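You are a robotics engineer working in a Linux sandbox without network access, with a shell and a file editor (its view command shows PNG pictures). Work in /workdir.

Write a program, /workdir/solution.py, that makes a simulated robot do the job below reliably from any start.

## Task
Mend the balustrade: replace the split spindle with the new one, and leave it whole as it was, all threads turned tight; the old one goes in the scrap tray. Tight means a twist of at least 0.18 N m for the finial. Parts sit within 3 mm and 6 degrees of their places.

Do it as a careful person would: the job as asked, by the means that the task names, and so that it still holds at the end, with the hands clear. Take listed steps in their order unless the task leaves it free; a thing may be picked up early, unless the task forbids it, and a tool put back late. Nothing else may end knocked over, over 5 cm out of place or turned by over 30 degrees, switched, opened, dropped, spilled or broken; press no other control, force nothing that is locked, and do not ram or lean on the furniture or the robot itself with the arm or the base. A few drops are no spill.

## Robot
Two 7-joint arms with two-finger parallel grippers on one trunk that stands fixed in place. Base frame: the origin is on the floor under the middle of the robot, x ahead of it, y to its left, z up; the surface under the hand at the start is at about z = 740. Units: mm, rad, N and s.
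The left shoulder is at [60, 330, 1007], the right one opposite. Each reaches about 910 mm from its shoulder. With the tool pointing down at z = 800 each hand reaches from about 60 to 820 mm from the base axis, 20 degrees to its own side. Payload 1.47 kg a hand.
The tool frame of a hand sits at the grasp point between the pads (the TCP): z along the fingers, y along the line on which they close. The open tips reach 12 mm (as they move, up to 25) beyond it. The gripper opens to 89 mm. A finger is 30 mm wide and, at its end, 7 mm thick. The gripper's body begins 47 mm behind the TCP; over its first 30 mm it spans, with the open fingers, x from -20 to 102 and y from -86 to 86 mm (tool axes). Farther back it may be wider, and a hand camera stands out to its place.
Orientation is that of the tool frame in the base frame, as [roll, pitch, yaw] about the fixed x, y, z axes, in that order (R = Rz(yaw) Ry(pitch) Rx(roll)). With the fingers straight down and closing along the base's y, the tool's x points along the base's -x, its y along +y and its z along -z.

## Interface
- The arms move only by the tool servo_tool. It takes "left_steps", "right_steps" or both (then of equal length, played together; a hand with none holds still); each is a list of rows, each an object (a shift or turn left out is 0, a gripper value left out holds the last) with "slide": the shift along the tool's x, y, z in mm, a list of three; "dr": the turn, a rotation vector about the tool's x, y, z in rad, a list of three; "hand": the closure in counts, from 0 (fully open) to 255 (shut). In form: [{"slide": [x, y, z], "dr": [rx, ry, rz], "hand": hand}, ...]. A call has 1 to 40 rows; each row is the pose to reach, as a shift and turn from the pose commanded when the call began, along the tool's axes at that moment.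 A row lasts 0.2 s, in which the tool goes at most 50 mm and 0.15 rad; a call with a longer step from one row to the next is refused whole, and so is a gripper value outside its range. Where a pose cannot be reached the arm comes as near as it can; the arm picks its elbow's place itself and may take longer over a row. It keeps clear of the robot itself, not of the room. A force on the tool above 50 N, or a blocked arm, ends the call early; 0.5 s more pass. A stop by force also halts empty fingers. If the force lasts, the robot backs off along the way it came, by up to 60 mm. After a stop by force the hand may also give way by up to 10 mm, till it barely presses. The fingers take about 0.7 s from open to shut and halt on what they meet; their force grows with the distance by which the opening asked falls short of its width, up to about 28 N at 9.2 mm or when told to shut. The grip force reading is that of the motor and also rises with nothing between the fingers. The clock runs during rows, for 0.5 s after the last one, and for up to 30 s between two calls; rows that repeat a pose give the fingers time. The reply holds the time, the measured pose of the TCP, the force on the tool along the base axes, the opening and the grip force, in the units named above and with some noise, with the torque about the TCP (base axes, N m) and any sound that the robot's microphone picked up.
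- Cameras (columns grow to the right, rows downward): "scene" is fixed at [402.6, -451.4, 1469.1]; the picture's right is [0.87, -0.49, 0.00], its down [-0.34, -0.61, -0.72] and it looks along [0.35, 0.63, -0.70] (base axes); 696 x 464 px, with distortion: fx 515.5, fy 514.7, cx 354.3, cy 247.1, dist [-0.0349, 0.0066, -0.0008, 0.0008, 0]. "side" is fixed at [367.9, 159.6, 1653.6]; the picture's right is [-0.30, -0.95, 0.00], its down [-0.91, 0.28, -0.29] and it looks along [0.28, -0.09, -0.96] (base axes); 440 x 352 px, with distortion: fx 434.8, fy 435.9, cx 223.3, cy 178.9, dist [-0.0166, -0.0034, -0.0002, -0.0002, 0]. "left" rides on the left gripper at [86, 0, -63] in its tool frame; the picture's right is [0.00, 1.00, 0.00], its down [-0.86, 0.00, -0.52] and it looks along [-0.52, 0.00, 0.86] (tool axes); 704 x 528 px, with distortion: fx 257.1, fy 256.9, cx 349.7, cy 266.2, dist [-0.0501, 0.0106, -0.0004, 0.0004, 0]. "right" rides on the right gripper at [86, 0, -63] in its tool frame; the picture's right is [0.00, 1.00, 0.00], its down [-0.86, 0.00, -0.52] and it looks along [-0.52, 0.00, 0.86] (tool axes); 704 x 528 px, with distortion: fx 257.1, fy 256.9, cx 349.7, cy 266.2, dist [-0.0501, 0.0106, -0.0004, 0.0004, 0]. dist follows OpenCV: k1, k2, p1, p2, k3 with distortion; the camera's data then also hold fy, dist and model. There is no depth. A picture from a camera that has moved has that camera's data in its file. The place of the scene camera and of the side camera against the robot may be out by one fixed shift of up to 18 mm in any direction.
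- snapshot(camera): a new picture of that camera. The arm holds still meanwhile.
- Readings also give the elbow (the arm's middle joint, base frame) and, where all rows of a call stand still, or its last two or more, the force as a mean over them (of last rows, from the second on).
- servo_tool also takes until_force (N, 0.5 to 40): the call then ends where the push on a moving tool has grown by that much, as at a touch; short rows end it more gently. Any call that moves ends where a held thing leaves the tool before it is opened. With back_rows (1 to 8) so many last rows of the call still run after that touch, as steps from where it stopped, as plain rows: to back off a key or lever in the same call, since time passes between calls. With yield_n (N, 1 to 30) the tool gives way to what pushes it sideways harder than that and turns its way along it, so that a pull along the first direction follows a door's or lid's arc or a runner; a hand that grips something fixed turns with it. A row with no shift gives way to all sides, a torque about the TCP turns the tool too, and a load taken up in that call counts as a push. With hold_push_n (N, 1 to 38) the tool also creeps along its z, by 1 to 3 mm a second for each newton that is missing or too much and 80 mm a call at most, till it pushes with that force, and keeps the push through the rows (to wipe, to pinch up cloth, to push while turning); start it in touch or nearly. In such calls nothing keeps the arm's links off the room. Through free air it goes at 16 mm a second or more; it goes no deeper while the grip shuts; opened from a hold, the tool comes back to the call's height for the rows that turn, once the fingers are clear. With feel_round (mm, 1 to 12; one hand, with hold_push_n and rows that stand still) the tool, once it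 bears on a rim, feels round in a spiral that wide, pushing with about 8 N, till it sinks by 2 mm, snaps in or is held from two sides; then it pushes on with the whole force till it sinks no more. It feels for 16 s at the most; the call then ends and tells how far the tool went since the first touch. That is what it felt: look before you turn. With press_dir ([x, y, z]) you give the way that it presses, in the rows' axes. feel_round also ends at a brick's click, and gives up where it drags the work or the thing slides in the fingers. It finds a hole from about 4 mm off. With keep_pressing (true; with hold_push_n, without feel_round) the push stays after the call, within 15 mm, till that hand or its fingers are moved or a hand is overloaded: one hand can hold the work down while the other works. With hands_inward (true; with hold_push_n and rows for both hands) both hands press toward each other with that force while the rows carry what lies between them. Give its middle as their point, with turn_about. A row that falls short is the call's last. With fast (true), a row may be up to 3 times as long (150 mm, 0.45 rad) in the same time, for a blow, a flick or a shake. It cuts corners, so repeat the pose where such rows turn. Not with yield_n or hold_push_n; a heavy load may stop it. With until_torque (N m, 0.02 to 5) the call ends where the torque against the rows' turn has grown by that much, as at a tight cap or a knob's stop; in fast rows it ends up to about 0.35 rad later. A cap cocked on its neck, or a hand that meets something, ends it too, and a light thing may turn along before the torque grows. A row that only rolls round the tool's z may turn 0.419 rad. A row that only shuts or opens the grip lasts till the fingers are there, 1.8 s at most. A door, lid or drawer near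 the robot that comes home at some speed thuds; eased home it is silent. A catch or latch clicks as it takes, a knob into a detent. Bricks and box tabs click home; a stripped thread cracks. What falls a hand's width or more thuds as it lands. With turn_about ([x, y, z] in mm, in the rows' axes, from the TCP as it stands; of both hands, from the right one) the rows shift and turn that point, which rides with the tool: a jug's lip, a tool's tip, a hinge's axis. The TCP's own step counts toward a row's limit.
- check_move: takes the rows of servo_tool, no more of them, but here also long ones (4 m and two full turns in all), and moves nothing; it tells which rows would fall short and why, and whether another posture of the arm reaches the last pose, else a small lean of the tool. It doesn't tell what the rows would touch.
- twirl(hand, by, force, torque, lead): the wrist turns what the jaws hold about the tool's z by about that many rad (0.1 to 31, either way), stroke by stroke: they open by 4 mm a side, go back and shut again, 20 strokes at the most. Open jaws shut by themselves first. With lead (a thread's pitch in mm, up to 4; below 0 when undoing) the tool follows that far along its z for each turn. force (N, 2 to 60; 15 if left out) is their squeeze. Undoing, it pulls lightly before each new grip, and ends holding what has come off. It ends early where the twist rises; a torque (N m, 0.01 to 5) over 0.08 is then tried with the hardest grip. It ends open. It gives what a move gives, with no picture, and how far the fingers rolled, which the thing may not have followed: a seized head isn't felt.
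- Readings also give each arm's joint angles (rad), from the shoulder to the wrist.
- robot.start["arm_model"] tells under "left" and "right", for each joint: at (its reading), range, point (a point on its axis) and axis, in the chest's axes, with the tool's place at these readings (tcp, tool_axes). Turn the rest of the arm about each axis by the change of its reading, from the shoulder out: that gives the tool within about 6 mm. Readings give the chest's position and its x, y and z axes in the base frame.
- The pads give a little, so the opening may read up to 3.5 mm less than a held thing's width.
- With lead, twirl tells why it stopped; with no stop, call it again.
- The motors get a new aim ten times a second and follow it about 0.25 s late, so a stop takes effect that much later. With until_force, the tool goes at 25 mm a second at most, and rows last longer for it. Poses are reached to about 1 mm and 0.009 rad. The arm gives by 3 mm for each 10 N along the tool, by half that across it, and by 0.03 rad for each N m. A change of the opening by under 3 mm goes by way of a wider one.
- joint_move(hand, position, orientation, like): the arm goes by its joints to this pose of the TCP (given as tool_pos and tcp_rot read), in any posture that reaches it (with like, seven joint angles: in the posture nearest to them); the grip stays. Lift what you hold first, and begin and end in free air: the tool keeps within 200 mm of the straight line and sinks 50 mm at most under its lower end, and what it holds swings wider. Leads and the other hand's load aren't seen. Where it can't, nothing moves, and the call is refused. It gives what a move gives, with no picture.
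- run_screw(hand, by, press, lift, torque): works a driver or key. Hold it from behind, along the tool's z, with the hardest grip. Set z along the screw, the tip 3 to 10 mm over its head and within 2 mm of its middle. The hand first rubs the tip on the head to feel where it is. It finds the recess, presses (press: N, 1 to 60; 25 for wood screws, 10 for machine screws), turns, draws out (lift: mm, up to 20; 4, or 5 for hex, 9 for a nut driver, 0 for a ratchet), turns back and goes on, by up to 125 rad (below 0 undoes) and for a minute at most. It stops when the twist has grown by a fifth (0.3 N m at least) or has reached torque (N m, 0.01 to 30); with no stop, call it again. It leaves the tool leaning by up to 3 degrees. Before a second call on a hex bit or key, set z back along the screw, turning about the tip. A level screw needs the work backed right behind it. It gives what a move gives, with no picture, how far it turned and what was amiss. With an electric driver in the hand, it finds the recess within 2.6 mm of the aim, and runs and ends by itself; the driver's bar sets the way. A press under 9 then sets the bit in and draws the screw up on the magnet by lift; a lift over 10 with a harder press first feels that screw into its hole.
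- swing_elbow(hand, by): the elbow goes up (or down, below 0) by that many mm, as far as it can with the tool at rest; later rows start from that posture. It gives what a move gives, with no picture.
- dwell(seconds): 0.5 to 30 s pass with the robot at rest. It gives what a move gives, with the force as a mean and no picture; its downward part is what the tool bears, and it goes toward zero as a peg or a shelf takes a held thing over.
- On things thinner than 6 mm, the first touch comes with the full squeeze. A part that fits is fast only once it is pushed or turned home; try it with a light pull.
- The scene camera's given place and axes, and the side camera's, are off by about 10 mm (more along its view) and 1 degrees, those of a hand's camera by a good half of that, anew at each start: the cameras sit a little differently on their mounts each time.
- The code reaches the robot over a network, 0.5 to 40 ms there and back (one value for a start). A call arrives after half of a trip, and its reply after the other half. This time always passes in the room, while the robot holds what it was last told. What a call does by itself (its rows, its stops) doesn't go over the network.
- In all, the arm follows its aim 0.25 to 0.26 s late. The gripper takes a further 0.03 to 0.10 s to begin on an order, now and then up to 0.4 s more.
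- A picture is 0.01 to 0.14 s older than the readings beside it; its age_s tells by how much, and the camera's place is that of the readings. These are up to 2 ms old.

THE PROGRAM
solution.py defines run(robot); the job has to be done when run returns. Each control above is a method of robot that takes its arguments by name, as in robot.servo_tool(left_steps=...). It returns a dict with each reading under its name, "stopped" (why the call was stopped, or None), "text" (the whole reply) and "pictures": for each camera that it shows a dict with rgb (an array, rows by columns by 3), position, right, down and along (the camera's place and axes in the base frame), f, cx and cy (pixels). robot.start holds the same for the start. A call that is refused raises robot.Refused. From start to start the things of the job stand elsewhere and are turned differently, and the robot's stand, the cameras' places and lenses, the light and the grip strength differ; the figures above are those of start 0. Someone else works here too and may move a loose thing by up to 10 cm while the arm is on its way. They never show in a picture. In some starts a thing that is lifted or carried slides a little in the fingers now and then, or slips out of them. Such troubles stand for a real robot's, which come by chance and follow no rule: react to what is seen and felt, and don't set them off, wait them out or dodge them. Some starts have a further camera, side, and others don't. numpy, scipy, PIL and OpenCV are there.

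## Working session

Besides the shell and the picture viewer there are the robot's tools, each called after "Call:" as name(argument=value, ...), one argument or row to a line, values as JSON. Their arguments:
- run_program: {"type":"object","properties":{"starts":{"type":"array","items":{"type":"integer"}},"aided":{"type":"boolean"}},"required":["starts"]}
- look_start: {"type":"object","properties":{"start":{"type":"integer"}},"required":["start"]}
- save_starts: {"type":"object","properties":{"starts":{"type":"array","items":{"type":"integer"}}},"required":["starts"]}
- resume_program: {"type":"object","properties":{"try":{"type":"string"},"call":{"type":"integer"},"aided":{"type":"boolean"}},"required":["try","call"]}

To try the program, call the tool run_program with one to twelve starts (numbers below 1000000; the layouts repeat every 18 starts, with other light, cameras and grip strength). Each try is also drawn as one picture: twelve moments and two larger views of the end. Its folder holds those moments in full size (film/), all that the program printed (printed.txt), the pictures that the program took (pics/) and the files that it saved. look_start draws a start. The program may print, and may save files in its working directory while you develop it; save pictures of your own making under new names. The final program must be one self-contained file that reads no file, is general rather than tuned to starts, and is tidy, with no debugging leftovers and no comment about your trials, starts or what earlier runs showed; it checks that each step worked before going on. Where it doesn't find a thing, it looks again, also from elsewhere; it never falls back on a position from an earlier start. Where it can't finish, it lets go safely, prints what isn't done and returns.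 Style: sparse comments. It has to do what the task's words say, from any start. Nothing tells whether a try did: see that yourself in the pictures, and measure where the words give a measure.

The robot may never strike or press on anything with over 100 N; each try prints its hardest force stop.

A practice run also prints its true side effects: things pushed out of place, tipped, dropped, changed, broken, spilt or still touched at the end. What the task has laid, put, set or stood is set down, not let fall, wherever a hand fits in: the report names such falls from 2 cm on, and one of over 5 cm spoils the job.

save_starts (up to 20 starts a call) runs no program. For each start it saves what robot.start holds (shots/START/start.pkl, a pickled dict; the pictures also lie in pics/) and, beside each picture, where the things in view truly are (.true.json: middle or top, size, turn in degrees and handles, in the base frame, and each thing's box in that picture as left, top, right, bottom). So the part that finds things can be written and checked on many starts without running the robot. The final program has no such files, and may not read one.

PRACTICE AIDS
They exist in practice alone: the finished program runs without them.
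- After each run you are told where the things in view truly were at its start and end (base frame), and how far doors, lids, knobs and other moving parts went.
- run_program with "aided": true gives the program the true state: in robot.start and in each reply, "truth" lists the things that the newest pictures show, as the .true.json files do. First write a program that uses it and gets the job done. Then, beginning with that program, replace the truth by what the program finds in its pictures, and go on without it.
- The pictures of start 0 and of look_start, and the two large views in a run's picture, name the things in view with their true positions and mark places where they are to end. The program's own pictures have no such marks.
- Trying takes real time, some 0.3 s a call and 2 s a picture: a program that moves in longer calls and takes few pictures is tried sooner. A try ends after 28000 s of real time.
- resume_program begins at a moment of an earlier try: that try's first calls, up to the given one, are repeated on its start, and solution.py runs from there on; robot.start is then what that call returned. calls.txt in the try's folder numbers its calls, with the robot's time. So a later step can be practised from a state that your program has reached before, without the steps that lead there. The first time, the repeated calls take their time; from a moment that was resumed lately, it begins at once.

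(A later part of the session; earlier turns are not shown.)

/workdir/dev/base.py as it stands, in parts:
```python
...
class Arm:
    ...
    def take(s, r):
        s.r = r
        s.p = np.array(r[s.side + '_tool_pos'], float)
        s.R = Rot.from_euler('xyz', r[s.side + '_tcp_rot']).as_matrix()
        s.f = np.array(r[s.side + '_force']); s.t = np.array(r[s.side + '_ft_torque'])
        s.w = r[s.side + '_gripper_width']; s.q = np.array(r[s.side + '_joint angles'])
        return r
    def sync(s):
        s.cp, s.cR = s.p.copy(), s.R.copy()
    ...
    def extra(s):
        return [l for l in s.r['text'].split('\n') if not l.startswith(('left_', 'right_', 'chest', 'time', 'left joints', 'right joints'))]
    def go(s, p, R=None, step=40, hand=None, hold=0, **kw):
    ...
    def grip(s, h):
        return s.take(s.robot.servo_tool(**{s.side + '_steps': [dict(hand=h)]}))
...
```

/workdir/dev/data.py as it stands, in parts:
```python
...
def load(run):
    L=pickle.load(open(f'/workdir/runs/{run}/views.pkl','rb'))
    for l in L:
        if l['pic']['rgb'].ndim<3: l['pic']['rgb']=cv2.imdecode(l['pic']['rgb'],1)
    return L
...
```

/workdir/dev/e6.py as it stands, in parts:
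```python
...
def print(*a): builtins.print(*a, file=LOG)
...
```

```bash
cd /workdir && cat src/20_vision.py
```

```text
# ---------------------------------------------------------------- pictures

def ramp(x, low, high):
    return np.clip((x - low) / (high - low), 0, 1)


def sample(image, uv):
    uv = np.asarray(uv, np.float32)
    return cv2.remap(image, uv[..., 0], uv[..., 1], cv2.INTER_LINEAR, borderMode=cv2.BORDER_REPLICATE)


def tip_reach(opening):
    """How far the finger tips stand beyond the TCP."""
    return math.sqrt(55.0 ** 2 - (opening / 2 - 8.9) ** 2) - 30.0


def hand_boxes(opening):
    """The gripper as (low corner, high corner) boxes in the tool frame; the first two are the pads."""
    tip, half = tip_reach(opening), opening / 2
    fingers = [((-15, half, tip - 38), (15, half + 8, tip)),
               ((-15, half + 2, tip - 60), (15, half + 21, tip - 22)),
               ((-18, max(half - 12, 2), -100), (18, max(half + 42, 56), tip - 48))]
    boxes = []
    for low, high in fingers:
        boxes += [(low, high), ((low[0], -high[1], low[2]), (high[0], -low[1], high[2]))]
    return boxes + [((-22, -46, -77), (30, 46, -47)), ((-40, -50, -150), (40, 50, -77)),
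                    ((-68, -24, -150), (-30, 24, -85)), ((66, -18, -85), (104, 18, -45)),
                    ((30, -8, -125), (80, 8, -70)), ((-48, -48, -300), (48, 48, -150))]


class Camera:
    """A hand camera: where it really sits on the tool, and what grey looks like to it."""

    def __init__(self, mount):
        self.given = self.mount = mount
        self.greys = []


class View:
    """One picture, with maps of how well each pixel matches each material."""

    def __init__(self, picture, camera, tool, opening):
        self.camera, self.tool, self.opening = camera, tool, opening
        self.focal = np.array([picture["f"], picture.get("fy", picture["f"])], float)
        self.centre = np.array([picture["cx"], picture["cy"]], float)
        self.dist = np.array(picture.get("dist", np.zeros(5)), float)
        rgb = np.asarray(picture["rgb"], np.float32)
        self.size = rgb.shape[:2]
        self.rgb = rgb / self.table_grey(cv2.GaussianBlur(rgb, (0, 0), 2.0))
        red, green, blue = cv2.split(cv2.GaussianBlur(self.rgb, (0, 0), 0.8))
        warmth = (red - blue) / (red + 0.08)
        hue = (green - blue) / np.maximum(red - blue, 0.02)
        strong = ramp(warmth, 0.2, 0.38)
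        lit = ramp(green, 0.15, 0.3)
        self.maps = {
            "wood": strong * ramp(hue, 0.1, 0.18) * ramp(hue, 0.52, 0.44),
            "pine": strong * ramp(hue, 0.46, 0.54) * ramp(hue, 0.9, 0.8),
            "red": ramp(warmth, 0.15, 0.3) * ramp(hue, 0.18, 0.11),
            "ashen": ramp(warmth, 0.05, 0.11) * ramp(warmth, 0.38, 0.28) * ramp(hue, 0.25, 0.4) * lit,
            "paper": ramp(warmth, 0.035, 0.065) * ramp(hue, 0.1, 0.2),
            "table": ramp(np.abs(warmth), 0.09, 0.05) * ramp(green, 0.3, 0.45)}
        self.hidden_for = None

    def table_grey(self, soft):
        gx, gy = np.meshgrid(np.arange(180, 900, 12), np.arange(-450, 450, 12))
        uv, seen = self.project(np.c_[gx.ravel(), gy.ravel(), np.full(gx.size, TABLE_ABOUT)])
        colours = sample(soft, uv[None, seen])[0] if seen.sum() > 50 else soft[::8, ::8].reshape(-1, 3)
        top = colours.max(1)
        plain = colours[(top > 0.5 * np.percentile(top, 80)) & (top - colours.min(1) < 0.3 * top)]
        return np.maximum(np.median(plain if len(plain) else colours, axis=0), 1).astype(np.float32)

    @property
    def pose(self):
        return self.tool @ self.camera.mount

    def pixels(self, local):
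        xy = np.clip(local[..., :2] / np.maximum(local[..., 2:], 1.0), -4, 4)
        x, y = xy[..., 0], xy[..., 1]
        k1, k2, p1, p2, k3 = self.dist
        r2 = np.minimum(x * x + y * y, 5.0)
        gain = 1 + r2 * (k1 + r2 * (k2 + r2 * k3))
        bent = np.stack([x * gain + 2 * p1 * x * y + p2 * (r2 + 2 * x * x),
                         y * gain + p1 * (r2 + 2 * y * y) + 2 * p2 * x * y], -1)
        return bent * self.focal + self.centre

    def within(self, uv, margin=0):
        return ((uv >= margin) & (uv <= np.array(self.size[::-1]) - 1 - margin)).all(-1)

    def project(self, points):
        local = self.pose.inv(points)
        uv = self.pixels(local)
        return uv, (local[..., 2] > 10) & self.within(uv)

    def outlines(self, pieces, pose):
        """For each piece, the corners that bound it in the picture, in order."""
        local = self.pose.inv @ pose
        for piece in pieces:
            q = local(piece)
            if q[:, 2].min() > 8:
                hull = cv2.convexHull((q[:, :2] / q[:, 2:]).astype(np.float32), returnPoints=False).ravel()
                yield piece[hull], self.pixels(q[hull])

    def paint(self, outlines):
        mask = np.zeros(self.size, np.uint8)
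        for _, uv in outlines:
            cv2.fillConvexPoly(mask, np.round(uv * 16).astype(np.int32), 1, shift=4)
        return mask

    def silhouette(self, shape, pose, grow=0):
        mask = self.paint(self.outlines(shape.pieces, pose))
        return cv2.dilate(mask, np.ones((2 * grow + 1,) * 2, np.uint8))

    @property
    def hidden(self):
        """The pixels that the camera's own gripper covers."""
        if self.hidden_for is not self.camera.mount:
            boxes = [np.array(np.meshgrid(*zip(*box))).reshape(3, -1).T for box in hand_boxes(self.opening)[:7]]
            boxes = [np.maximum(box, (-99, -99, -65)) for box in boxes]
            grow = 25 if self.camera.mount is self.camera.given else 2
            self.hidden_for, self.gripper = self.camera.mount, self.silhouette(Shape(boxes), self.tool, grow)
        return self.gripper

    def contour(self, shape, pose):
        """Points of the shape on its outline, with their pixels and outward normals."""
        outlines = list(self.outlines(shape.pieces, pose))
        if not outlines:
            return np.zeros((0, 3)), np.zeros((0, 2)), np.zeros((0, 2))
        a, ua = (np.vstack(part) for part in zip(*outlines))
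        b, ub = (np.vstack([np.roll(v, -1, 0) for v in part]) for part in zip(*outlines))
        length = np.linalg.norm(ub - ua, axis=1) + 1e-9
        ends = np.cumsum(length)
        along = np.arange(0.7, ends[-1], 2.5)
        i = np.searchsorted(ends, along)
        points = b[i] + (a - b)[i] * ((ends[i] - along) / length[i])[:, None]
        normal = ((ub - ua) / length[:, None])[i, ::-1] * (1, -1)
        uv, _ = self.project(pose(points))
        keep = self.within(uv, 4)
        points, uv, normal = points[keep], uv[keep], normal[keep]
        column, row = np.round(uv + 2 * normal).astype(int).T
        keep = self.paint(outlines)[row, column] == 0
        return points[keep], uv[keep], normal[keep]

    def rims(self, shape, pose):
        """The same for the rims of the holes that face the camera; normals point into the hole."""
        eye = pose.inv(self.pose.p)
        points = np.array([ring(r, z, 20) + x * X for x, z, r in shape.holes
                           if (eye[2] - z) * np.sign(z) > 0.3 * norm(eye - x * X)]).reshape(-1, 20, 3)
        uv, seen = self.project(pose(points))
        normal = (np.roll(uv, 1, 1) - np.roll(uv, -1, 1))[..., ::-1] * (1, -1)
        normal *= np.sign((normal * (np.roll(uv, 10, 1) - uv)).sum(-1, keepdims=True))
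        normal /= np.linalg.norm(normal, axis=-1, keepdims=True) + 1e-9
        keep = seen & self.within(uv, 4)
        return points[keep], uv[keep], normal[keep]

    def edges(self, shape, pose, reach):
        """Match the outline to edges within `reach` pixels: points, pixels found, normals, weights."""
        outer, inner = self.contour(shape, pose), self.rims(shape, pose)
        points, uv, normal = (np.vstack(pair) for pair in zip(outer, inner))
        column, row = np.round(uv - 2 * normal).astype(int).T
        keep = self.hidden[row, column] == 0
        is_rim = (np.arange(len(uv)) >= len(outer[0]))[keep]
        points, uv, normal = points[keep], uv[keep], normal[keep]
        if not len(uv):
            return points, uv, normal, np.zeros(0)
        s = np.arange(-reach - 4, reach + 4.1, 0.5)
        lines = uv[:, None] + s[:, None] * normal[:, None]
        rgb = sample(self.rgb, lines)
        slope = gaussian_filter1d(rgb, 1.3, axis=1, order=1)
        member = uniform_filter1d(sample(self.maps[shape.colour], lines), 5, axis=1)
        red = uniform_filter1d(rgb[..., 0], 5, axis=1)
        step = np.clip(np.roll(member, 4, 1) - np.roll(member, -4, 1), 0, 1)
        darker = ramp(np.roll(red, -4, 1) / (np.roll(red, 4, 1) + 0.02), 0.85, 0.55) * np.roll(member, 4, 1)
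        step[is_rim] = np.maximum(step, darker)[is_rim]
        sharp = np.linalg.norm(slope, axis=2)
        score = step * np.sqrt(sharp) * np.exp(-0.5 * (s / reach) ** 2) * (np.abs(s) <= reach)
        k = np.arange(len(uv))
        best = np.clip(score.argmax(1), 4, len(s) - 5)
        weight = ramp(step[k, best], 0.3, 0.6) * (score[k, best] > 0)
        best += sharp[k[:, None], best[:, None] + np.arange(-2, 3)].argmax(1) - 2
        before, peak, after = sharp[k, best - 1], sharp[k, best], sharp[k, best + 1]
        fine = np.clip(0.5 * (after - before) / np.maximum(2 * peak - before - after, 1e-6), -0.5, 0.5)
        return points, uv + (s[best] + 0.5 * fine)[:, None] * normal, normal, weight


def solve(misses, weight, prior, scale):
    """A few robust Gauss-Newton steps; `prior` is the offset from the first guess, in its sigmas."""
    x = np.zeros(len(prior))
    base = misses(x)
    jacobian = np.array([(misses(step) - base) / 1e-3 for step in 1e-3 * np.eye(len(x))]).T
    for _ in range(8):
        w = weight / (1 + ((base + jacobian @ x) / scale) ** 2) ** 2 / (2 * scale) ** 2
        x = -np.linalg.solve(jacobian.T * w @ jacobian + np.eye(len(x)), jacobian.T @ (w * base) + prior)
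    return x


def fit(views, shape, pose, freedom, reaches=(12, 8, 5, 3, 2, 2), calibrate=False):
    """Fit a shape's pose to the pictures, and with `calibrate` the cameras' mounts too.

    Each row of `freedom` is a shift and turn by which the guess may well be out.
    Returns the pose and the share of the outline that lies on an edge.
    """
    freedom = np.asarray(freedom, float)
    cameras = list({id(v.camera): v.camera for v in views}.values()) if calibrate else []
    slack = np.array([8, 8, 8, 0.015, 0.015, 0.015])
    n = len(freedom)
    total = np.zeros(n)
    share = 0.0
    for reach in reaches:
        found = [view.edges(shape, pose, reach) for view in views]
        weight = np.concatenate([f[3] for f in found])
        if weight.sum() < 8:
            return pose, 0.0

        def mounts(x):
            return {id(c): c.mount.nudged(d * slack) for c, d in zip(cameras, x[n:].reshape(-1, 6))}

        def misses(x):
            placed, mount = pose.nudged(x[:n] @ freedom), mounts(x)
            local = [(v.tool @ mount.get(id(v.camera), v.camera.mount)).inv @ placed for v in views]
            return np.concatenate([((v.pixels(t(points)) - uv) * normal).sum(1)
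                                   for v, t, (points, uv, normal, _) in zip(views, local, found)])

        offsets = [np.r_[c.mount.p - c.given.p, rotvec(c.mount.R @ c.given.R.T)] / slack for c in cameras]
        x = solve(misses, weight, np.concatenate([total] + offsets), 0.6 * reach)
        share = float(np.mean((weight > 0.3) & (np.abs(misses(x)) < 1.5)))
        for camera, mount in zip(cameras, mounts(x).values()):
            camera.mount = mount
        pose = pose.nudged(x[:n] @ freedom)
        total += x[:n]
    return pose, share


def free(shift=(0, 0, 0), turns=(0, 0, 0)):
    sigma = np.r_[shift, turns].astype(float)
    return np.diag(sigma)[sigma > 0]
```

```bash
cd /workdir && cat dev/lib.py dev/data.py dev/mont.py dev/base.py dev/e6.py
```

```text
import glob
for _f in sorted(glob.glob('/workdir/src/*.py')):
    exec(compile(open(_f).read(),_f,'exec'))
from data import *
np.set_printoptions(precision=2,suppress=True,linewidth=200)
def given(l):
    p=l['pic']; R=Rotation.from_matrix(np.c_[p['right'],p['down'],p['along']]).as_matrix()
    return Pose(l['p'],l['R']).inv@Pose(p['position'],R)
def mkviews(L):
    cams={}
    for l in L:
        if l['side'] not in cams: cams[l['side']]=Camera(given(l))
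    def mk(l):
        return View(l['pic'],cams[l['side']],Pose(l['p'],l['R']),l['w'])
    return cams,mk
def draw(v,items,sc=1,reach=None):
    im=np.clip(v.rgb*130,0,255).astype(np.uint8)
    e=cv2.morphologyEx(v.hidden,cv2.MORPH_GRADIENT,np.ones((2,2),np.uint8)); im[e>0]=(0,0,255)
    im=cv2.resize(im,None,fx=sc,fy=sc,interpolation=cv2.INTER_CUBIC)
    for sh,po in items:
        for uv in (v.contour(sh,po)[1],v.rims(sh,po)[1]):
            for u in (uv+0.5)*sc-0.5: cv2.circle(im,tuple(np.round(u).astype(int)),0 if sc<2 else 1,(0,255,0),-1)
    return im
import pickle,cv2,numpy as np
def load(run):
    L=pickle.load(open(f'/workdir/runs/{run}/views.pkl','rb'))
    for l in L:
        if l['pic']['rgb'].ndim<3: l['pic']['rgb']=cv2.imdecode(l['pic']['rgb'],1)
    return L
def sheet(ims,cols,out='/workdir/v/a.png',sc=1,labels=None,gamma=0.7):
    o=[]
    for k,im in enumerate(ims):
        if im.ndim==2: im=cv2.cvtColor(np.clip(im*255,0,255).astype(np.uint8),cv2.COLOR_GRAY2RGB)
        else: im=(255*(im/255.)**gamma).astype(np.uint8)
        im=cv2.resize(im,None,fx=sc,fy=sc,interpolation=cv2.INTER_CUBIC if sc>1 else cv2.INTER_AREA)
        if labels: cv2.putText(im,str(labels[k]),(3,14),0,0.5,(255,255,0),1)
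        o.append(im)
    h=max(i.shape[0] for i in o);w=max(i.shape[1] for i in o)
    M=np.zeros((-(-len(o)//cols)*h,cols*w,3),np.uint8)
    for k,i in enumerate(o): M[k//cols*h:k//cols*h+i.shape[0],k%cols*w:k%cols*w+i.shape[1]]=i
    cv2.imwrite(out,M[...,::-1])
import sys,cv2,numpy as np
# mont.py out cols scale files...
out,cols,sc=sys.argv[1],int(sys.argv[2]),float(sys.argv[3])
ims=[]
for f in sys.argv[4:]:
    crop=None
    if ':' in f: f,c=f.split(':'); crop=list(map(int,c.split(',')))
    im=cv2.imread(f)
    if crop: im=im[crop[1]:crop[3],crop[0]:crop[2]]
    im=(255*(im/255.)**0.7).astype(np.uint8)
    im=cv2.resize(im,None,fx=sc,fy=sc,interpolation=cv2.INTER_CUBIC if sc>1 else cv2.INTER_AREA)
    cv2.putText(im,'/'.join(f.split('/')[-3::2])[:-4],(3,14),0,0.5,(0,255,255),1)
    ims.append(im)
h=max(i.shape[0] for i in ims);w=max(i.shape[1] for i in ims)
rows=-(-len(ims)//cols)
M=np.zeros((rows*h,cols*w,3),np.uint8)
for k,i in enumerate(ims): M[k//cols*h:k//cols*h+i.shape[0],k%cols*w:k%cols*w+i.shape[1]]=i
cv2.imwrite(out,M)
import math
import cv2
import numpy as np
from scipy.spatial.transform import Rotation as Rot

DOWN = np.diag([-1.0, 1.0, -1.0])
def rz(a): return Rot.from_rotvec([0, 0, a]).as_matrix()
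def ry(a): return Rot.from_rotvec([0, a, 0]).as_matrix()
def rx(a): return Rot.from_rotvec([a, 0, 0]).as_matrix()
np.set_printoptions(precision=2, suppress=True, linewidth=200)

class Arm:
    def __init__(s, robot, side):
        s.robot, s.side = robot, side
        s.take(robot.start); s.sync()
    def take(s, r):
        s.r = r
        s.p = np.array(r[s.side + '_tool_pos'], float)
        s.R = Rot.from_euler('xyz', r[s.side + '_tcp_rot']).as_matrix()
        s.f = np.array(r[s.side + '_force']); s.t = np.array(r[s.side + '_ft_torque'])
        s.w = r[s.side + '_gripper_width']; s.q = np.array(r[s.side + '_joint angles'])
        return r
    def sync(s):
        s.cp, s.cR = s.p.copy(), s.R.copy()
    def show(s, tag=''):
        print(tag, s.side, 't', s.r['time'], 'p', s.p, 'dp', s.p - s.cp, 'dr', Rot.from_matrix(s.R @ s.cR.T).as_rotvec() * 1000, 'f', s.f, 'tq', s.t, 'w', s.w, 'gf', s.r[s.side + '_grasp_force'], 'q', s.q, s.r['stopped'], s.extra())
    def extra(s):
        return [l for l in s.r['text'].split('\n') if not l.startswith(('left_', 'right_', 'chest', 'time', 'left joints', 'right joints'))]
    def go(s, p, R=None, step=40, hand=None, hold=0, **kw):
        p = np.array(p, float); R = s.cR if R is None else R
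        d = s.cR.T @ (p - s.cp); w = Rot.from_matrix(s.cR.T @ R).as_rotvec()
        n = max(1, math.ceil(np.linalg.norm(d) / step), math.ceil(np.linalg.norm(w) / 0.14))
        rows = [dict(slide=(d * i / n).tolist(), dr=(w * i / n).tolist()) for i in range(1, n + 1)]
        rows += [dict(rows[-1]) for _ in range(hold)]
        if hand is not None: rows[0]['hand'] = hand
        r = s.take(s.robot.servo_tool(**{s.side + '_steps': rows}, **kw))
        s.cp, s.cR = p, R
        if r['stopped'] or 'hold_push_n' in kw or 'yield_n' in kw:
            s.show('  (resync)'); s.sync()
        return r
    def grip(s, h):
        return s.take(s.robot.servo_tool(**{s.side + '_steps': [dict(hand=h)]}))
    def snap(s):
        return s.robot.snapshot(camera=s.side)

def things(r, name):
    return [t for t in r['truth'] if t['name'] == name]

def settle(a, p, R, n=3, tag=''):
    p = np.array(p, float)
    for i in range(n):
        e = p - a.p
        a.go(a.cp + e, R @ a.R.T @ a.cR)
        print(tag, 'settle', a.p - p, Rot.from_matrix(a.R @ R.T).as_rotvec() * 1000)
def tr(robot, cam, *names):
    r = robot.snapshot(camera=cam)
    for t in r['truth']:
        if t['name'] in names: print('   T', {k: v for k, v in t.items() if k not in ('size', 'box')})
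    return r
import pickle, builtins
LOG = open('log.txt', 'w', buffering=1)
def print(*a): builtins.print(*a, file=LOG)
def yawR(a, tilt=0): return rz(a) @ ry(-tilt) @ DOWN

def run(robot):
    log = []
    try: job(robot, log)
    finally:
        for l in log: l['pic'] = {**l['pic'], 'rgb': cv2.imencode('.png', np.asarray(l['pic']['rgb']))[1]}
        pickle.dump(log, open('views.pkl', 'wb'))

def job(robot, log):
    L, R = Arm(robot, 'left'), Arm(robot, 'right')
    C = np.array(things(robot.start, 'top rail')[0]['centre']); C[2] = 0
    Z = np.array([0, 0, 1.])
    def shot(a, tag, name=None):
        r = a.snap(); log.append(dict(tag=tag, side=a.side, p=a.p, R=a.R, w=a.w, q=a.q, pic=r['pictures'][a.side], truth=r['truth']))
        if name:
            ts = sorted(things(r, name), key=lambda t: np.linalg.norm(np.array(t.get('centre', t.get('top')))[:2] - a.p[:2]))
            if ts:
                t = ts[0]; c = np.array(t.get('centre', t.get('top')))
                print('SHOT', len(log) - 1, tag, 't', a.r['time'], name, c, 'inhand', a.R.T @ (c - a.p), 'yaw', t['yaw'], 'tilt', t.get('tilt'), 'w', a.w)
                return c, t
            print('SHOT', tag, name, 'not seen')
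    def fine(a, p, Q=None, tol=0.6):
        Q = a.cR if Q is None else Q
        a.go(p, Q)
        for i in range(6):
            e = a.p - p; er = Rot.from_matrix(a.R @ Q.T).as_rotvec()
            if np.linalg.norm(e[:2]) < tol and abs(er[2]) < 0.004: break
            a.cp = a.cp + 0.45 * e; a.cR = Rot.from_rotvec(0.45 * er).as_matrix() @ a.cR
            a.go(p, Q)
        print('  fine', i, a.p - p, Rot.from_matrix(a.R @ Q.T).as_rotvec() * 1000)
    def roll(a, ang, dz=0, rate=0.41, **kw):
        n = math.ceil(abs(ang) / rate)
        rows = [dict(slide=[0, 0, dz * i / n], dr=[0, 0, ang * i / n]) for i in range(1, n + 1)]
        r = a.take(robot.servo_tool(**{a.side + '_steps': rows}, **kw))
        a.cp = a.cp + a.cR[:, 2] * dz; a.cR = a.cR @ rz(ang)
        a.show('  roll %.1f' % ang)
        if r['stopped'] or 'hold_push_n' in kw: a.sync()
    def held(a, tag):
        if a.w < 5: a.show('LOST ' + tag); robot.dwell(seconds=2); tr(robot, 'side', 'finial', 'top rail', 'split spindle', 'spindle'); shot(a, 'lost'); builtins.print('lost', tag); raise StopIteration
    def home(a):
        s = 1 if a.side == 'left' else -1
        p = [420, 250 * s, 1000]; Q = yawR(s * 0.8)
        a.take(robot.joint_move(hand=a.side, position=p, orientation=Rot.from_matrix(Q).as_euler('xyz').tolist(), like=[0.2, -0.3, 0, 2.2, 0, 1.2, -2.2])); a.show('home'); a.sync()
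    try:
        home(R); home(L)
        park = {'left': np.array([500., C[1] + 200, 0]), 'right': np.array([400., -200, 0])}
        post = {'left': C + [0, 165, 0], 'right': C - [0, 165, 0]}
        for a in (R, L):
            y0 = 0.2 if a is L else -3.2
            P = post[a.side]
            a.go(P + 925 * Z, yawR(y0), hand=110); shot(a, 'prefin')
            fine(a, P + 884 * Z, tol=1); a.grip(255); shot(a, 'gripfin', 'finial')
            for k in range(16):
                roll(a, -3.1, -0.49)
                if k > 10:
                    z = a.p[2]
                    a.go(a.cp + [0, 0, 3.5]); print('   pull', a.p[2] - z, a.f)
                    if a.p[2] - z > 1.8: break
                    a.go(a.cp - [0, 0, 3.5])
                a.grip(150); roll(a, 3.1); a.grip(255)
            shot(a, 'off', 'finial')
            a.go(P + 915 * Z, yawR(y0 + 1.5)); shot(a, 'lifted', 'finial'); held(a, 'finial lifted')
            a.go(P + [-80, 0, 915]); a.go(park[a.side] + 785 * Z); shot(a, 'carried', 'finial'); held(a, 'finial carried')
            a.go(park[a.side] + 764 * Z, step=2, until_force=3); shot(a, 'down', 'finial')
            a.grip(110); a.go(a.cp + 70 * Z); shot(a, 'parked', 'finial')
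            a.go(np.r_[a.cp[:2], 950])
        Q = yawR(np.pi / 2)
        L.go(C + 930 * Z, Q); shot(L, 'prerail')
        fine(L, C + 868.5 * Z, Q); L.grip(255); L.show('rail'); shot(L, 'griprail', 'top rail')
        L.go(C + 905 * Z, step=3, until_force=15); L.show('lift'); shot(L, 'raillifted', 'top rail'); held(L, 'rail lifted')
        rp = np.array([290., 130, 0])
        L.go(rp + 905 * Z, step=25); L.go(rp + 780 * Z, step=25); print(L.r['left_elbow']); shot(L, 'railcarried', 'top rail'); held(L, 'rail carried')
        L.go(rp + 762 * Z, step=2, until_force=3); L.grip(110); L.go(rp + 900 * Z); shot(L, 'railparked', 'top rail')
        L.go([380, 280, 960]); print(L.r['left_elbow'])
        S = C + [0, -55, 806]
        Q = yawR(0.0, 0.8)
        R.grip(140)
        R.go(S - 130 * Q[:, 2], Q); R.show('presplit'); shot(R, 'presplit')
        fine(R, S - 14 * Q[:, 2], Q, 1); R.grip(255); R.show('split'); shot(R, 'gripsplit', 'split spindle')
        R.go(R.cp + 25 * Z, step=3, until_force=15); R.show('lift'); shot(R, 'splitlifted', 'split spindle'); held(R, 'split lifted')
        R.go(R.cp + [-40, 0, 90]); shot(R, 'splitlifted', 'split spindle')
        t = things(robot.snapshot(camera='side'), 'scrap tray') or things(robot.start, 'scrap tray')
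        t = t[0]; T = np.array(t['top']); print('tray', t)
        az = math.radians(t['yaw'] + 90); want = math.atan2(T[1] + 330, T[0] - 60)
        az = want + (az - want + np.pi / 2) % np.pi - np.pi / 2
        az += np.clip(want - az, -0.3, 0.3) if abs(T[1] - C[1]) > 200 else 0
        R.go([520, -150, 950], yawR(-1.4)); R.show(); shot(R, 'splitcarried', 'split spindle'); held(R, 'split carried')
        R.go([520, -150, 950], yawR(az - np.pi)); R.show()
        Q = yawR(az - np.pi, -(np.pi / 2 - 0.8 - 0.15))
        g = T - 14 * Q[:, 2]
        R.go(g + 170 * Z, Q); R.show('overtray'); shot(R, 'overtray', 'split spindle'); held(R, 'split carried')
        R.go(g + 45 * Z, Q, step=20); R.show(R.r['right_elbow']); shot(R, 'overtray2', 'split spindle'); shot(R, 'overtray2', 'scrap tray')
        R.go(g + 10 * Z, step=2, until_force=2.5); shot(R, 'intray', 'split spindle'); robot.snapshot(camera='side')
        R.grip(170); R.go(R.cp + 60 * Z); shot(R, 'laid', 'split spindle'); R.go(g + 170 * Z)
        R.go([520, -150, 950], yawR(-1.57)); R.take(robot.swing_elbow(hand='right', by=300))
        N = C + [-40, -262, 0]
        Q = yawR(-0.8)
        R.go(N + 900 * Z, Q, hand=120); c, t = shot(R, 'prenew', 'spindle'); N = np.r_[c[:2], 0]
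        fine(R, N + 826 * Z, Q); R.grip(255); R.show('new'); shot(R, 'gripnew', 'spindle')
        R.go(N + 850 * Z, step=3, until_force=15); R.show('lift'); shot(R, 'newlifted', 'spindle'); held(R, 'new lifted')
        Q = yawR(0)
        R.go(N + 880 * Z); R.go(N + [-20, 0, 880], Q); R.go(C + [-60, -55, 880]); R.go(C + [-60, -55, 860]); R.show(); shot(R, 'newcarried', 'spindle'); held(R, 'new carried')
        fine(R, C + [0, -55, 855], Q); shot(R, 'overhole', 'spindle')
        R.go(C + [0, -55, 833], step=1.5, until_force=5); shot(R, 'inhole', 'spindle')
        R.grip(170); R.go(R.cp + 70 * Z); shot(R, 'newplaced', 'spindle')
        R.go([420, -250, 950], yawR(-1.5))
        Q = yawR(np.pi / 2)
        L.go(rp + 850 * Z, Q); c, t = shot(L, 'prerail2', 'top rail'); rp = np.r_[c[:2], 0]
        fine(L, rp + 790 * Z, yawR(math.radians(t['yaw']) % np.pi)); fine(L, rp + 767 * Z); L.grip(255); L.show('rail'); shot(L, 'griprail2', 'top rail')
        L.go(rp + 905 * Z, step=25); shot(L, 'raillifted2', 'top rail'); held(L, 'rail lifted2')
        L.go(C + 905 * Z, Q, step=25); c, t = shot(L, 'railover', 'top rail'); held(L, 'rail carried2')
        off = (c - L.p) * [0, 1, 0]
        fine(L, C - off + 895 * Z, Q); shot(L, 'railover', 'top rail')
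        L.go(C - off + 864 * Z, step=1.5, until_force=6); shot(L, 'railon', 'top rail')
        if L.p[2] > 872:
            L.go(L.cp, hold=3, hold_push_n=8, feel_round=4); shot(L, 'railfelt', 'top rail')
        L.grip(110); L.go(C + 930 * Z); shot(L, 'railplaced', 'top rail'); L.go([420, 250, 950])
        for a in (R, L):
            y0 = 0.2 if a is L else -3.2
            P = post[a.side]; K = park[a.side]
            a.go(K + 850 * Z, yawR(y0 + 1.5), hand=110); c, t = shot(a, 'prefin2', 'finial'); K = np.r_[c[:2], 0]
            fine(a, K + 820 * Z, tol=2); fine(a, K + 769 * Z); a.grip(255); shot(a, 'gripfin2', 'finial')
            a.go(K + 915 * Z); shot(a, 'lifted2', 'finial'); held(a, 'finial lifted2')
            a.go(P + 915 * Z, yawR(y0 + 3.1)); fine(a, P + 900 * Z); shot(a, 'overstud', 'finial'); held(a, 'finial carried2')
            a.go(P + 884 * Z, step=1.5, until_force=4); shot(a, 'onstud', 'finial')
            for k in range(18):
                kw = dict(hold_push_n=4) if k < 2 else {}
                roll(a, 3.1, 0.49, rate=0.41 if k < 11 else 0.1, until_torque=0.25, **kw)
                if k < 3 or k > 10: shot(a, 'turned', 'finial')
                if a.r['stopped'] and k > 5: break
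                z = a.p[2]
                a.grip(150); a.go(P + z * Z, yawR(y0)); roll(a, -3.1); a.grip(255)
            a.go(a.cp, hold=3); a.show('tight')
            a.grip(110); a.go(P + 925 * Z); shot(a, 'done', 'finial')
            a.go(np.r_[park[a.side][:2], 950], yawR(y0 + 1.5))
    except StopIteration:
        pass
```

```bash
cd /workdir && python3 dev/mont.py v/a.png 2 1 start0/pics/000_scene.png start0/pics/000_side.png start0/pics/000_right.png start0/pics/000_left.png; ls runs; cat shots/0/pics/*scene*.true.json 2>/dev/null | head -c 3000; ls shots/0 shots/0/pics
```

```text
002_start0
003_start0
004_start0
005_start0
006_start1
006_start15
006_start3
006_start9
008_start0
008_start12
008_start13
008_start2
008_start4
008_start5
008_start7
008_start8
{"time_s": 0.0, "things": [{"name": "spindle", "centre": [610.0, 200.0, 805.0], "size": [18.0, 18.0, 92.0], "yaw": -90.0, "tilt": 0, "foot_top_z": [759.0, 851.0], "box": [272, 236, 284, 272]}, {"name": "spindle", "centre": [610.0, 145.0, 805.0], "size": [18.0, 18.0, 92.0], "yaw": -90.0, "tilt": 0, "foot_top_z": [759.0, 851.0], "box": [285, 255, 296, 291]}, {"name": "spindle", "centre": [610.0, 90.0, 805.0], "size": [18.0, 18.0, 92.0], "yaw": -90.0, "tilt": 0, "foot_top_z": [759.0, 851.0], "box": [297, 275, 309, 311]}, {"name": "spindle", "centre": [570.0, -172.0, 793.0], "size": [18.0, 18.0, 92.0], "yaw": -90.0, "tilt": 0, "foot_top_z": [747.0, 839.0], "box": [352, 416, 365, 451]}, {"name": "spindle", "centre": [610.0, -20.0, 805.0], "size": [18.0, 18.0, 92.0], "yaw": -90.0, "tilt": 0, "foot_top_z": [759.0, 851.0], "box": [327, 321, 338, 357]}, {"name": "top rail", "centre": [610.0, 90.0, 848.0], "size": [370.0, 28.0, 13.0], "yaw": -90.0, "tilt": 0, "foot_top_z": [842.0, 855.0], "box": [253, 214, 361, 364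]}, {"name": "finial", "centre": [610.0, 255.0, 875.0], "size": [27.0, 27.0, 41.0], "yaw": -90.0, "tilt": 0, "foot_top_z": [855.0, 896.0], "box": [253, 200, 269, 222]}, {"name": "finial", "centre": [610.0, -75.0, 875.0], "size": [27.0, 27.0, 41.0], "yaw": -90.0, "tilt": 0, "foot_top_z": [855.0, 896.0], "box": [339, 328, 358, 354]}, {"name": "split spindle", "centre": [610.0, 35.0, 805.0], "size": [18.0, 18.0, 92.0], "yaw": -90.0, "tilt": 0, "foot_top_z": [759.0, 851.0], "box": [311, 297, 323, 333]}, {"name": "scrap tray", "top": [698.0, 80.0, 744.0], "size": [84.0, 124.0], "yaw": 4.0}]}shots/0:
pics
start.pkl

shots/0/pics:
000_left.json
000_left.png
000_left.true.json
000_right.json
000_right.png
000_right.true.json
000_scene.json
000_scene.png
000_scene.true.json
000_side.json
000_side.png
000_side.true.json
```

View /workdir/v/a.png

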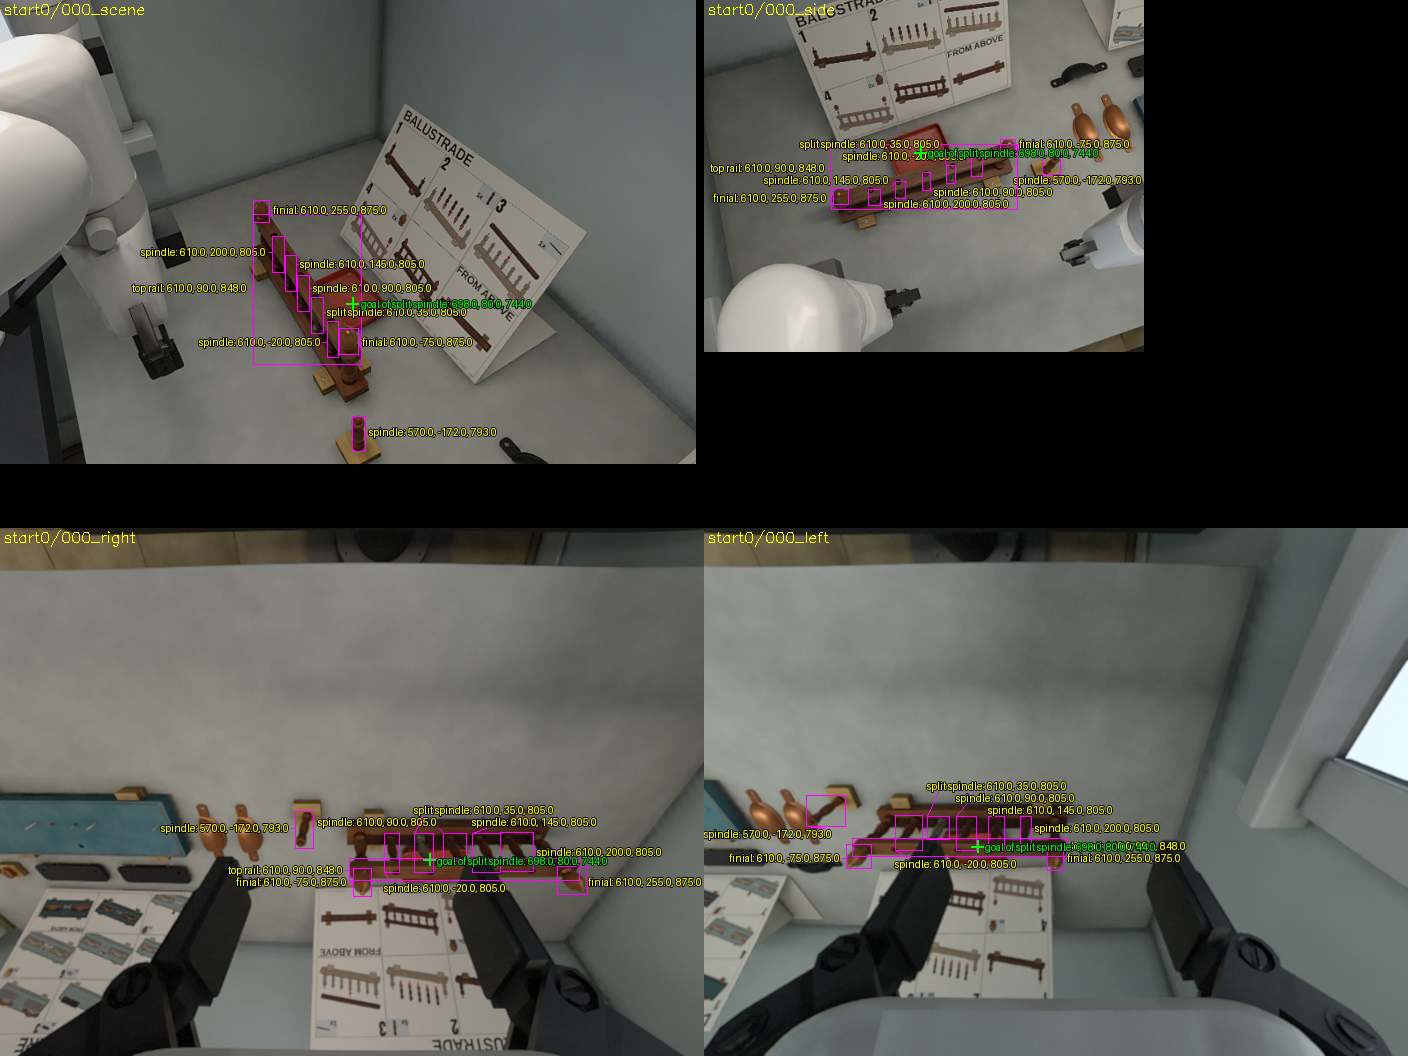

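```bash
cd /workdir && python3 - <<'E'
import pickle,numpy as np
np.set_printoptions(precision=2,suppress=True,linewidth=200)
s=pickle.load(open('shots/0/start.pkl','rb'))
print([k for k in s])
for side in ('left','right'):
    m=s['arm_model'][side]
    print(side, m if not isinstance(m,dict) else {k:v for k,v in m.items() if k!='joints'})
    for j in m['joints']: print('  ',j)
for n in list(range(19))+[21,39,1005]:
    s=pickle.load(open(f'shots/{n}/start.pkl','rb'))
    print(n,np.array(s['left_tool_pos']).round(),np.array(s['left_joint angles'])[[0,2,4,6]],np.array(s['right_tool_pos']).round(),np.array(s['right_joint angles'])[[0,2,4,6]],s['chest position'])
E
grep -n "LOST" runs/008_*/log.txt | cut -c1-150; grep -n "tight" -B7 runs/008_start2/log.txt | cut -c1-330 | head -9; tail -3 runs/008_start2/calls.txt | cut -c1-200
```

```text
['stopped', 'text', 'time', 'left_tool_pos', 'left_tcp_rot', 'left_force', 'left_ft_torque', 'left_gripper_width', 'left_grasp_force', 'left_joint angles', 'left_elbow', 'right_tool_pos', 'right_tcp_rot', 'right_force', 'right_ft_torque', 'right_gripper_width', 'right_grasp_force', 'right_joint angles', 'right_elbow', 'chest position', 'chest axes', 'pictures', 'arm_model']
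left {'at': [0.75363, -0.503, -0.37437, 2.06577, -0.17698, 1.54985, -2.71521], 'range': [[-3.05433, 3.05433], [-2.02458, 2.05949], [-3.05433, 3.05433], [-0.05236, 3.15905], [-3.05433, 3.05433], [-1.65806, 3.10669], [-3.05433, 3.05433]], 'point': [[60.0, 330.0, 0.0], [60.0, 330.0, 0.0], [-43.0, 426.7, 256.7], [1.4, 411.4, 280.3], [320.3, 281.7, 349.2], [320.3, 281.7, 349.2], [389.5, 250.3, 252.2]], 'axis': [[0.0, 0.0, -1.0], [0.6843, 0.7292, 0.0], [0.3515, -0.3299, -0.8761], [0.4032, 0.898, -0.1763], [-0.9105, 0.413, 0.0213], [0.4131, 0.9107, -0.0003], [0.0004, 0.0001, 1.0]], 'slides': [False, False, False, False, False, False, False], 'tcp': [389.4, 250.2, 102.4], 'tool_axes': [[-1.0, -0.0005, 0.0004], [-0.0005, 1.0, -0.0001], [-0.0004, -0.0001, -1.0]]}
runs/008_start0/log.txt:81:LOST rail carried left t 224.4 p [290.1 131.5 853.4] dp [0. 0. 0.] dr [0. 0. 0.] f [ 0.6 -0.4 -0.9] tq [0.01 0.06 0.03] w 0
runs/008_start12/log.txt:123:LOST rail carried2 left t 288.8 p [573.8  92.9 903. ] dp [0. 0. 0.] dr [0. 0. 0.] f [ 0.1  0.  -0.7] tq [0.02 0.11 0.01] 
runs/008_start13/log.txt:122:LOST rail lifted2 left t 294.3 p [288.9 127.5 889.9] dp [0. 0. 0.] dr [0. 0. 0.] f [-0.4 -0.2  1.2] tq [ 0.03 -0.02  0.  
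runs/008_start5/log.txt:35:LOST finial carried right t 99.5 p [ 400.5 -200.5  783.5] dp [ 0.5 -0.5 -1.5] dr [ 0.14 -6.67  0.4 ] f [-0.5 -0.8 -0.1] tq 
runs/008_start8/log.txt:132:LOST finial lifted2 right t 311.6 p [ 401.2 -199.3  916.2] dp [0.2 0.7 1.2] dr [-0.2  -1.58  0.41] f [-0.4  0.  -0.1] tq [
159-  roll 3.1 right t 406.5 p [607.8 -74.7 880.2] dp [-2.2   0.3   0.59] dr [-1.59  0.09  7.41] f [-7.6 -0.7  6.3] tq [0.16 0.12 0.  ] w 26.6 gf 27.8 q [ 0.34  0.54  0.12  1.57 -0.07  1.04  0.53] None []
160-  roll -3.1 right t 410.7 p [611.5 -75.6 879.5] dp [ 1.5 -0.6 -0.7] dr [ 1.1  -5.13  4.41] f [0.  1.5 1.8] tq [ 0.    0.01 -0.01] w 37.5 gf 0.1 q [-0.07  0.64  0.65  1.55 -0.42  1.09 -2.37] None []
161-  roll 3.1 right t 419.8 p [608.7 -74.8 880.3] dp [-1.3   0.2   0.59] dr [-1.48  2.09  4.41] f [-9.4  0.1  7.1] tq [0.15 0.08 0.  ] w 26.5 gf 27.8 q [ 0.36  0.54  0.1   1.56 -0.06  1.05  0.53] None []
162-SHOT 51 turned t 419.8 finial [610. -75. 876.] inhand [1.32 0.12 4.3 ] yaw 94.0 tilt 0 w 26.5
163-  roll -3.1 right t 424.5 p [612.  -75.7 879.4] dp [ 2.  -0.7 -0.9] dr [ 1.2  -4.13  7.41] f [0.7 0.3 1.9] tq [-0.02  0.02  0.01] w 36.9 gf 0.1 q [-0.05  0.64  0.64  1.54 -0.41  1.1  -2.37] None []
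164-  roll 3.1 right t 427.9 p [611.3 -76.  880. ] dp [ 1.3  -1.    0.19] dr [  -0.22   -0.47 2378.41] f [0.2 1.3 0.9] tq [ 0.05 -0.01  0.12] w 26.0 gf 27.9 q [ 0.04  0.6   0.51  1.55 -0.31  1.08 -1.7 ] stopped in row 9 (right hand): the torque grew by the amount asked; the commanded pose is now the measured one ['stopped in row
165-SHOT 52 turned t 427.9 finial [610. -75. 875.] inhand [ 1.62 -0.27  5.  ] yaw 55.0 tilt 0 w 26.0
166:tight right t 429.3 p [611.3 -75.9 880. ] dp [0.  0.1 0. ] dr [0. 0. 0.] f [ 1.4  0.5 -0.1] tq [ 0.2  -0.03  0.01] w 26.0 gf 27.9 q [ 0.04  0.6   0.51  1.55 -0.31  1.08 -1.7 ] None []
--
396 507.4 s servo_tool
397 507.4 s snapshot
398 509.6 s servo_toolTraceback (most recent call last):
  File "<stdin>", line 8, in <module>
KeyError: 'joints'
```

```bash
cd /workdir && python3 - <<'E'
import pickle,numpy as np
np.set_printoptions(precision=1,suppress=True,linewidth=200)
for n in list(range(19))+[21,39,1005]:
    s=pickle.load(open(f'shots/{n}/start.pkl','rb'))
    print(n,np.array(s['left_tool_pos']).round(),np.array(s['left_joint angles'])[[0,2,4,6]],np.array(s['right_tool_pos']).round(),np.array(s['right_joint angles'])[[0,2,4,6]],s['chest position'][2])
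E
grep -n " 42[3-9]\.[0-9] s" runs/008_start2/calls.txt; grep -n "LOST" runs/008_*/log.txt | sed 's/.* q \[[^]]*\]//' | cut -c1-250
```

```text
0 [ 389.  250. 1109.] [ 0.8 -0.4 -0.2 -2.7] [ 381.  -92. 1077.] [ 0.8 -0.2 -0.  -2.5] 1006.9
1 [ 388.  253. 1096.] [ 0.5 -0.2 -0.1 -2.8] [ 379.  -99. 1071.] [ 0.9 -0.2 -0.1 -2.5] 1007.0
2 [ 355.  165. 1091.] [ 0.7 -0.1 -0.1 -2.6] [ 382.  -88. 1086.] [ 0.8 -0.1 -0.  -2.5] 1007.1
3 [ 482.  379. 1075.] [-1.5  1.1  0.4  2.7] [ 390.  -40. 1060.] [ 0.7  0.1  0.  -2.4] 1007.2
4 [ 339.  196. 1111.] [ 1.2 -0.5 -0.3 -2.4] [ 440. -144. 1038.] [ 1.3 -0.7 -0.2 -2.5] 1007.1
5 [ 416.  204. 1075.] [ 0.5 -0.2 -0.1 -2.7] [ 381.  -91. 1126.] [ 0.8 -0.1 -0.  -2.5] 1007.0
6 [ 463.  318. 1050.] [-1.2  1.   0.4  2.8] [ 470. -182. 1074.] [ 1.7 -1.1 -0.4 -2.5] 1006.9
7 [ 341.  193. 1113.] [ 0.8 -0.2 -0.1 -2.5] [ 447. -120. 1056.] [ 0.7 -0.2 -0.  -2.6] 1006.9
8 [ 400.  232. 1041.] [ 0.8 -0.5 -0.2 -2.7] [ 449. -113. 1040.] [ 0.6 -0.1 -0.  -2.6] 1007.0
9 [ 373.  274. 1078.] [ 0.6 -0.3 -0.2 -2.8] [ 387.  -61. 1116.] [ 0.6  0.   0.  -2.5] 1007.0
10 [ 394.  243. 1076.] [ 1.2 -0.7 -0.4 -2.5] [ 384.  -75. 1102.] [ 0.7 -0.  -0.  -2.5] 1006.9
11 [ 400.  232. 1042.] [ 0.8 -0.5 -0.2 -2.7] [ 372. -120. 1109.] [ 1.  -0.3 -0.1 -2.4] 1007.0
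12 [ 405.  225. 1053.] [ 0.7 -0.4 -0.2 -2.7] [ 384.  -77. 1099.] [ 0.7 -0.1 -0.  -2.5] 1006.9
13 [ 390.  250. 1113.] [ 0.7 -0.3 -0.2 -2.7] [ 366. -139. 1099.] [ 1.  -0.3 -0.1 -2.4] 1007.1
14 [ 393.  245. 1082.] [ 0.6 -0.3 -0.1 -2.8] [ 445. -128. 1043.] [ 0.8 -0.3 -0.1 -2.6] 1006.9
15 [ 397.  238. 1089.] [ 0.8 -0.4 -0.2 -2.7] [ 440. -142. 1054.] [ 1.3 -0.8 -0.2 -2.5] 1007.0
16 [ 422.  191. 1084.] [ 0.6 -0.2 -0.1 -2.7] [ 379.  -97. 1098.] [ 0.8 -0.2 -0.  -2.5] 1007.1
17 [ 381.  311. 1129.] [-1.1  0.7  0.5  2.7] [ 387.  -56. 1114.] [ 1.  -0.2 -0.  -2.4] 1006.9
18 [ 344.  187. 1144.] [ 0.8 -0.2 -0.1 -2.6] [ 394. -551. 1058.] [-0.6  0.   0.   2.5] 1006.9
21 [ 380.  324. 1076.] [ 0.8 -0.5 -0.3 -2.8] [ 388.  -54. 1079.] [ 0.6  0.1  0.  -2.5] 1007.1
39 [ 390.  250. 1047.] [ 1.2 -0.7 -0.4 -2.5] [ 386.  -67. 1094.] [ 0.7  0.   0.  -2.5] 1006.9
1005 [ 400.  234. 1103.] [ 0.5 -0.2 -0.1 -2.8] [ 381.  -92. 1064.] [ 0.8 -0.2 -0.  -2.5] 1007.1
327:327 424.5 s servo_tool
328:328 425.6 s servo_tool
329:329 427.9 s servo_tool
330:330 427.9 s snapshot
331:331 429.3 s servo_tool
 stopped in row 4 (left hand): the held thing left the tool; the commanded pose is now the measured one ['stopped in row 4 (left hand): the held thing left the tool; the commanded pose is now the measured one']
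 stopped in row 13 (left hand): the held thing left the tool; the commanded pose is now the measured one ['heard: thud', 'stopped in row 13 (left hand): the held thing left the tool; the commanded pose is now the measured one']
 stopped in row 6 (left hand): the held thing left the tool; the commanded pose is now the measured one ['head pan, tilt: [0.12, 0.815]', 'stopped in row 6 (left hand): the held thing left the tool; the commanded pose is now the measured one']
 None []
 None []
```

```bash
cd /workdir && cat > dev/e7.py <<'E'

def run(robot):
    R = Arm(robot, 'right')
    def fin():
        t=[t for t in robot.snapshot(camera='right')['truth'] if t['name']=='finial' and t['centre'][1]<0 and t['centre'][0]>500][0]
        return t['yaw']
    for k in range(3):
        R.go(R.cp, hold=5); print('still', R.t, R.f)
    for k in range(14):
        r=R.take(robot.servo_tool(right_steps=[dict(dr=[0,0,0.03])]*5)); a=R.t.copy()
        R.take(robot.dwell(seconds=1)); b=R.t.copy(); R.take(robot.dwell(seconds=1))
        print(k, round(R.q[6],3), a[2], b[2], R.t[2], R.extra(), [l for l in r['text'].split('\n') if 'heard' in l], fin())
    print(r['text'][-900:])
    R.grip(110); R.sync(); R.go(R.cp+[0,0,80])
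    for rows in ([dict(slide=[100,0,0])], [dict(slide=[100,0,0]),dict(slide=[-400,0,0]),dict(slide=[100,0,0])], [dict(dr=[0,0,-1.2]),dict(dr=[0,0,-2.5])]):
        c=robot.check_move(right_steps=rows); print({k:v for k,v in c.items() if k!='pictures'})
E
cat dev/base.py dev/e7.py > solution.py
```

```text
(no output)
```

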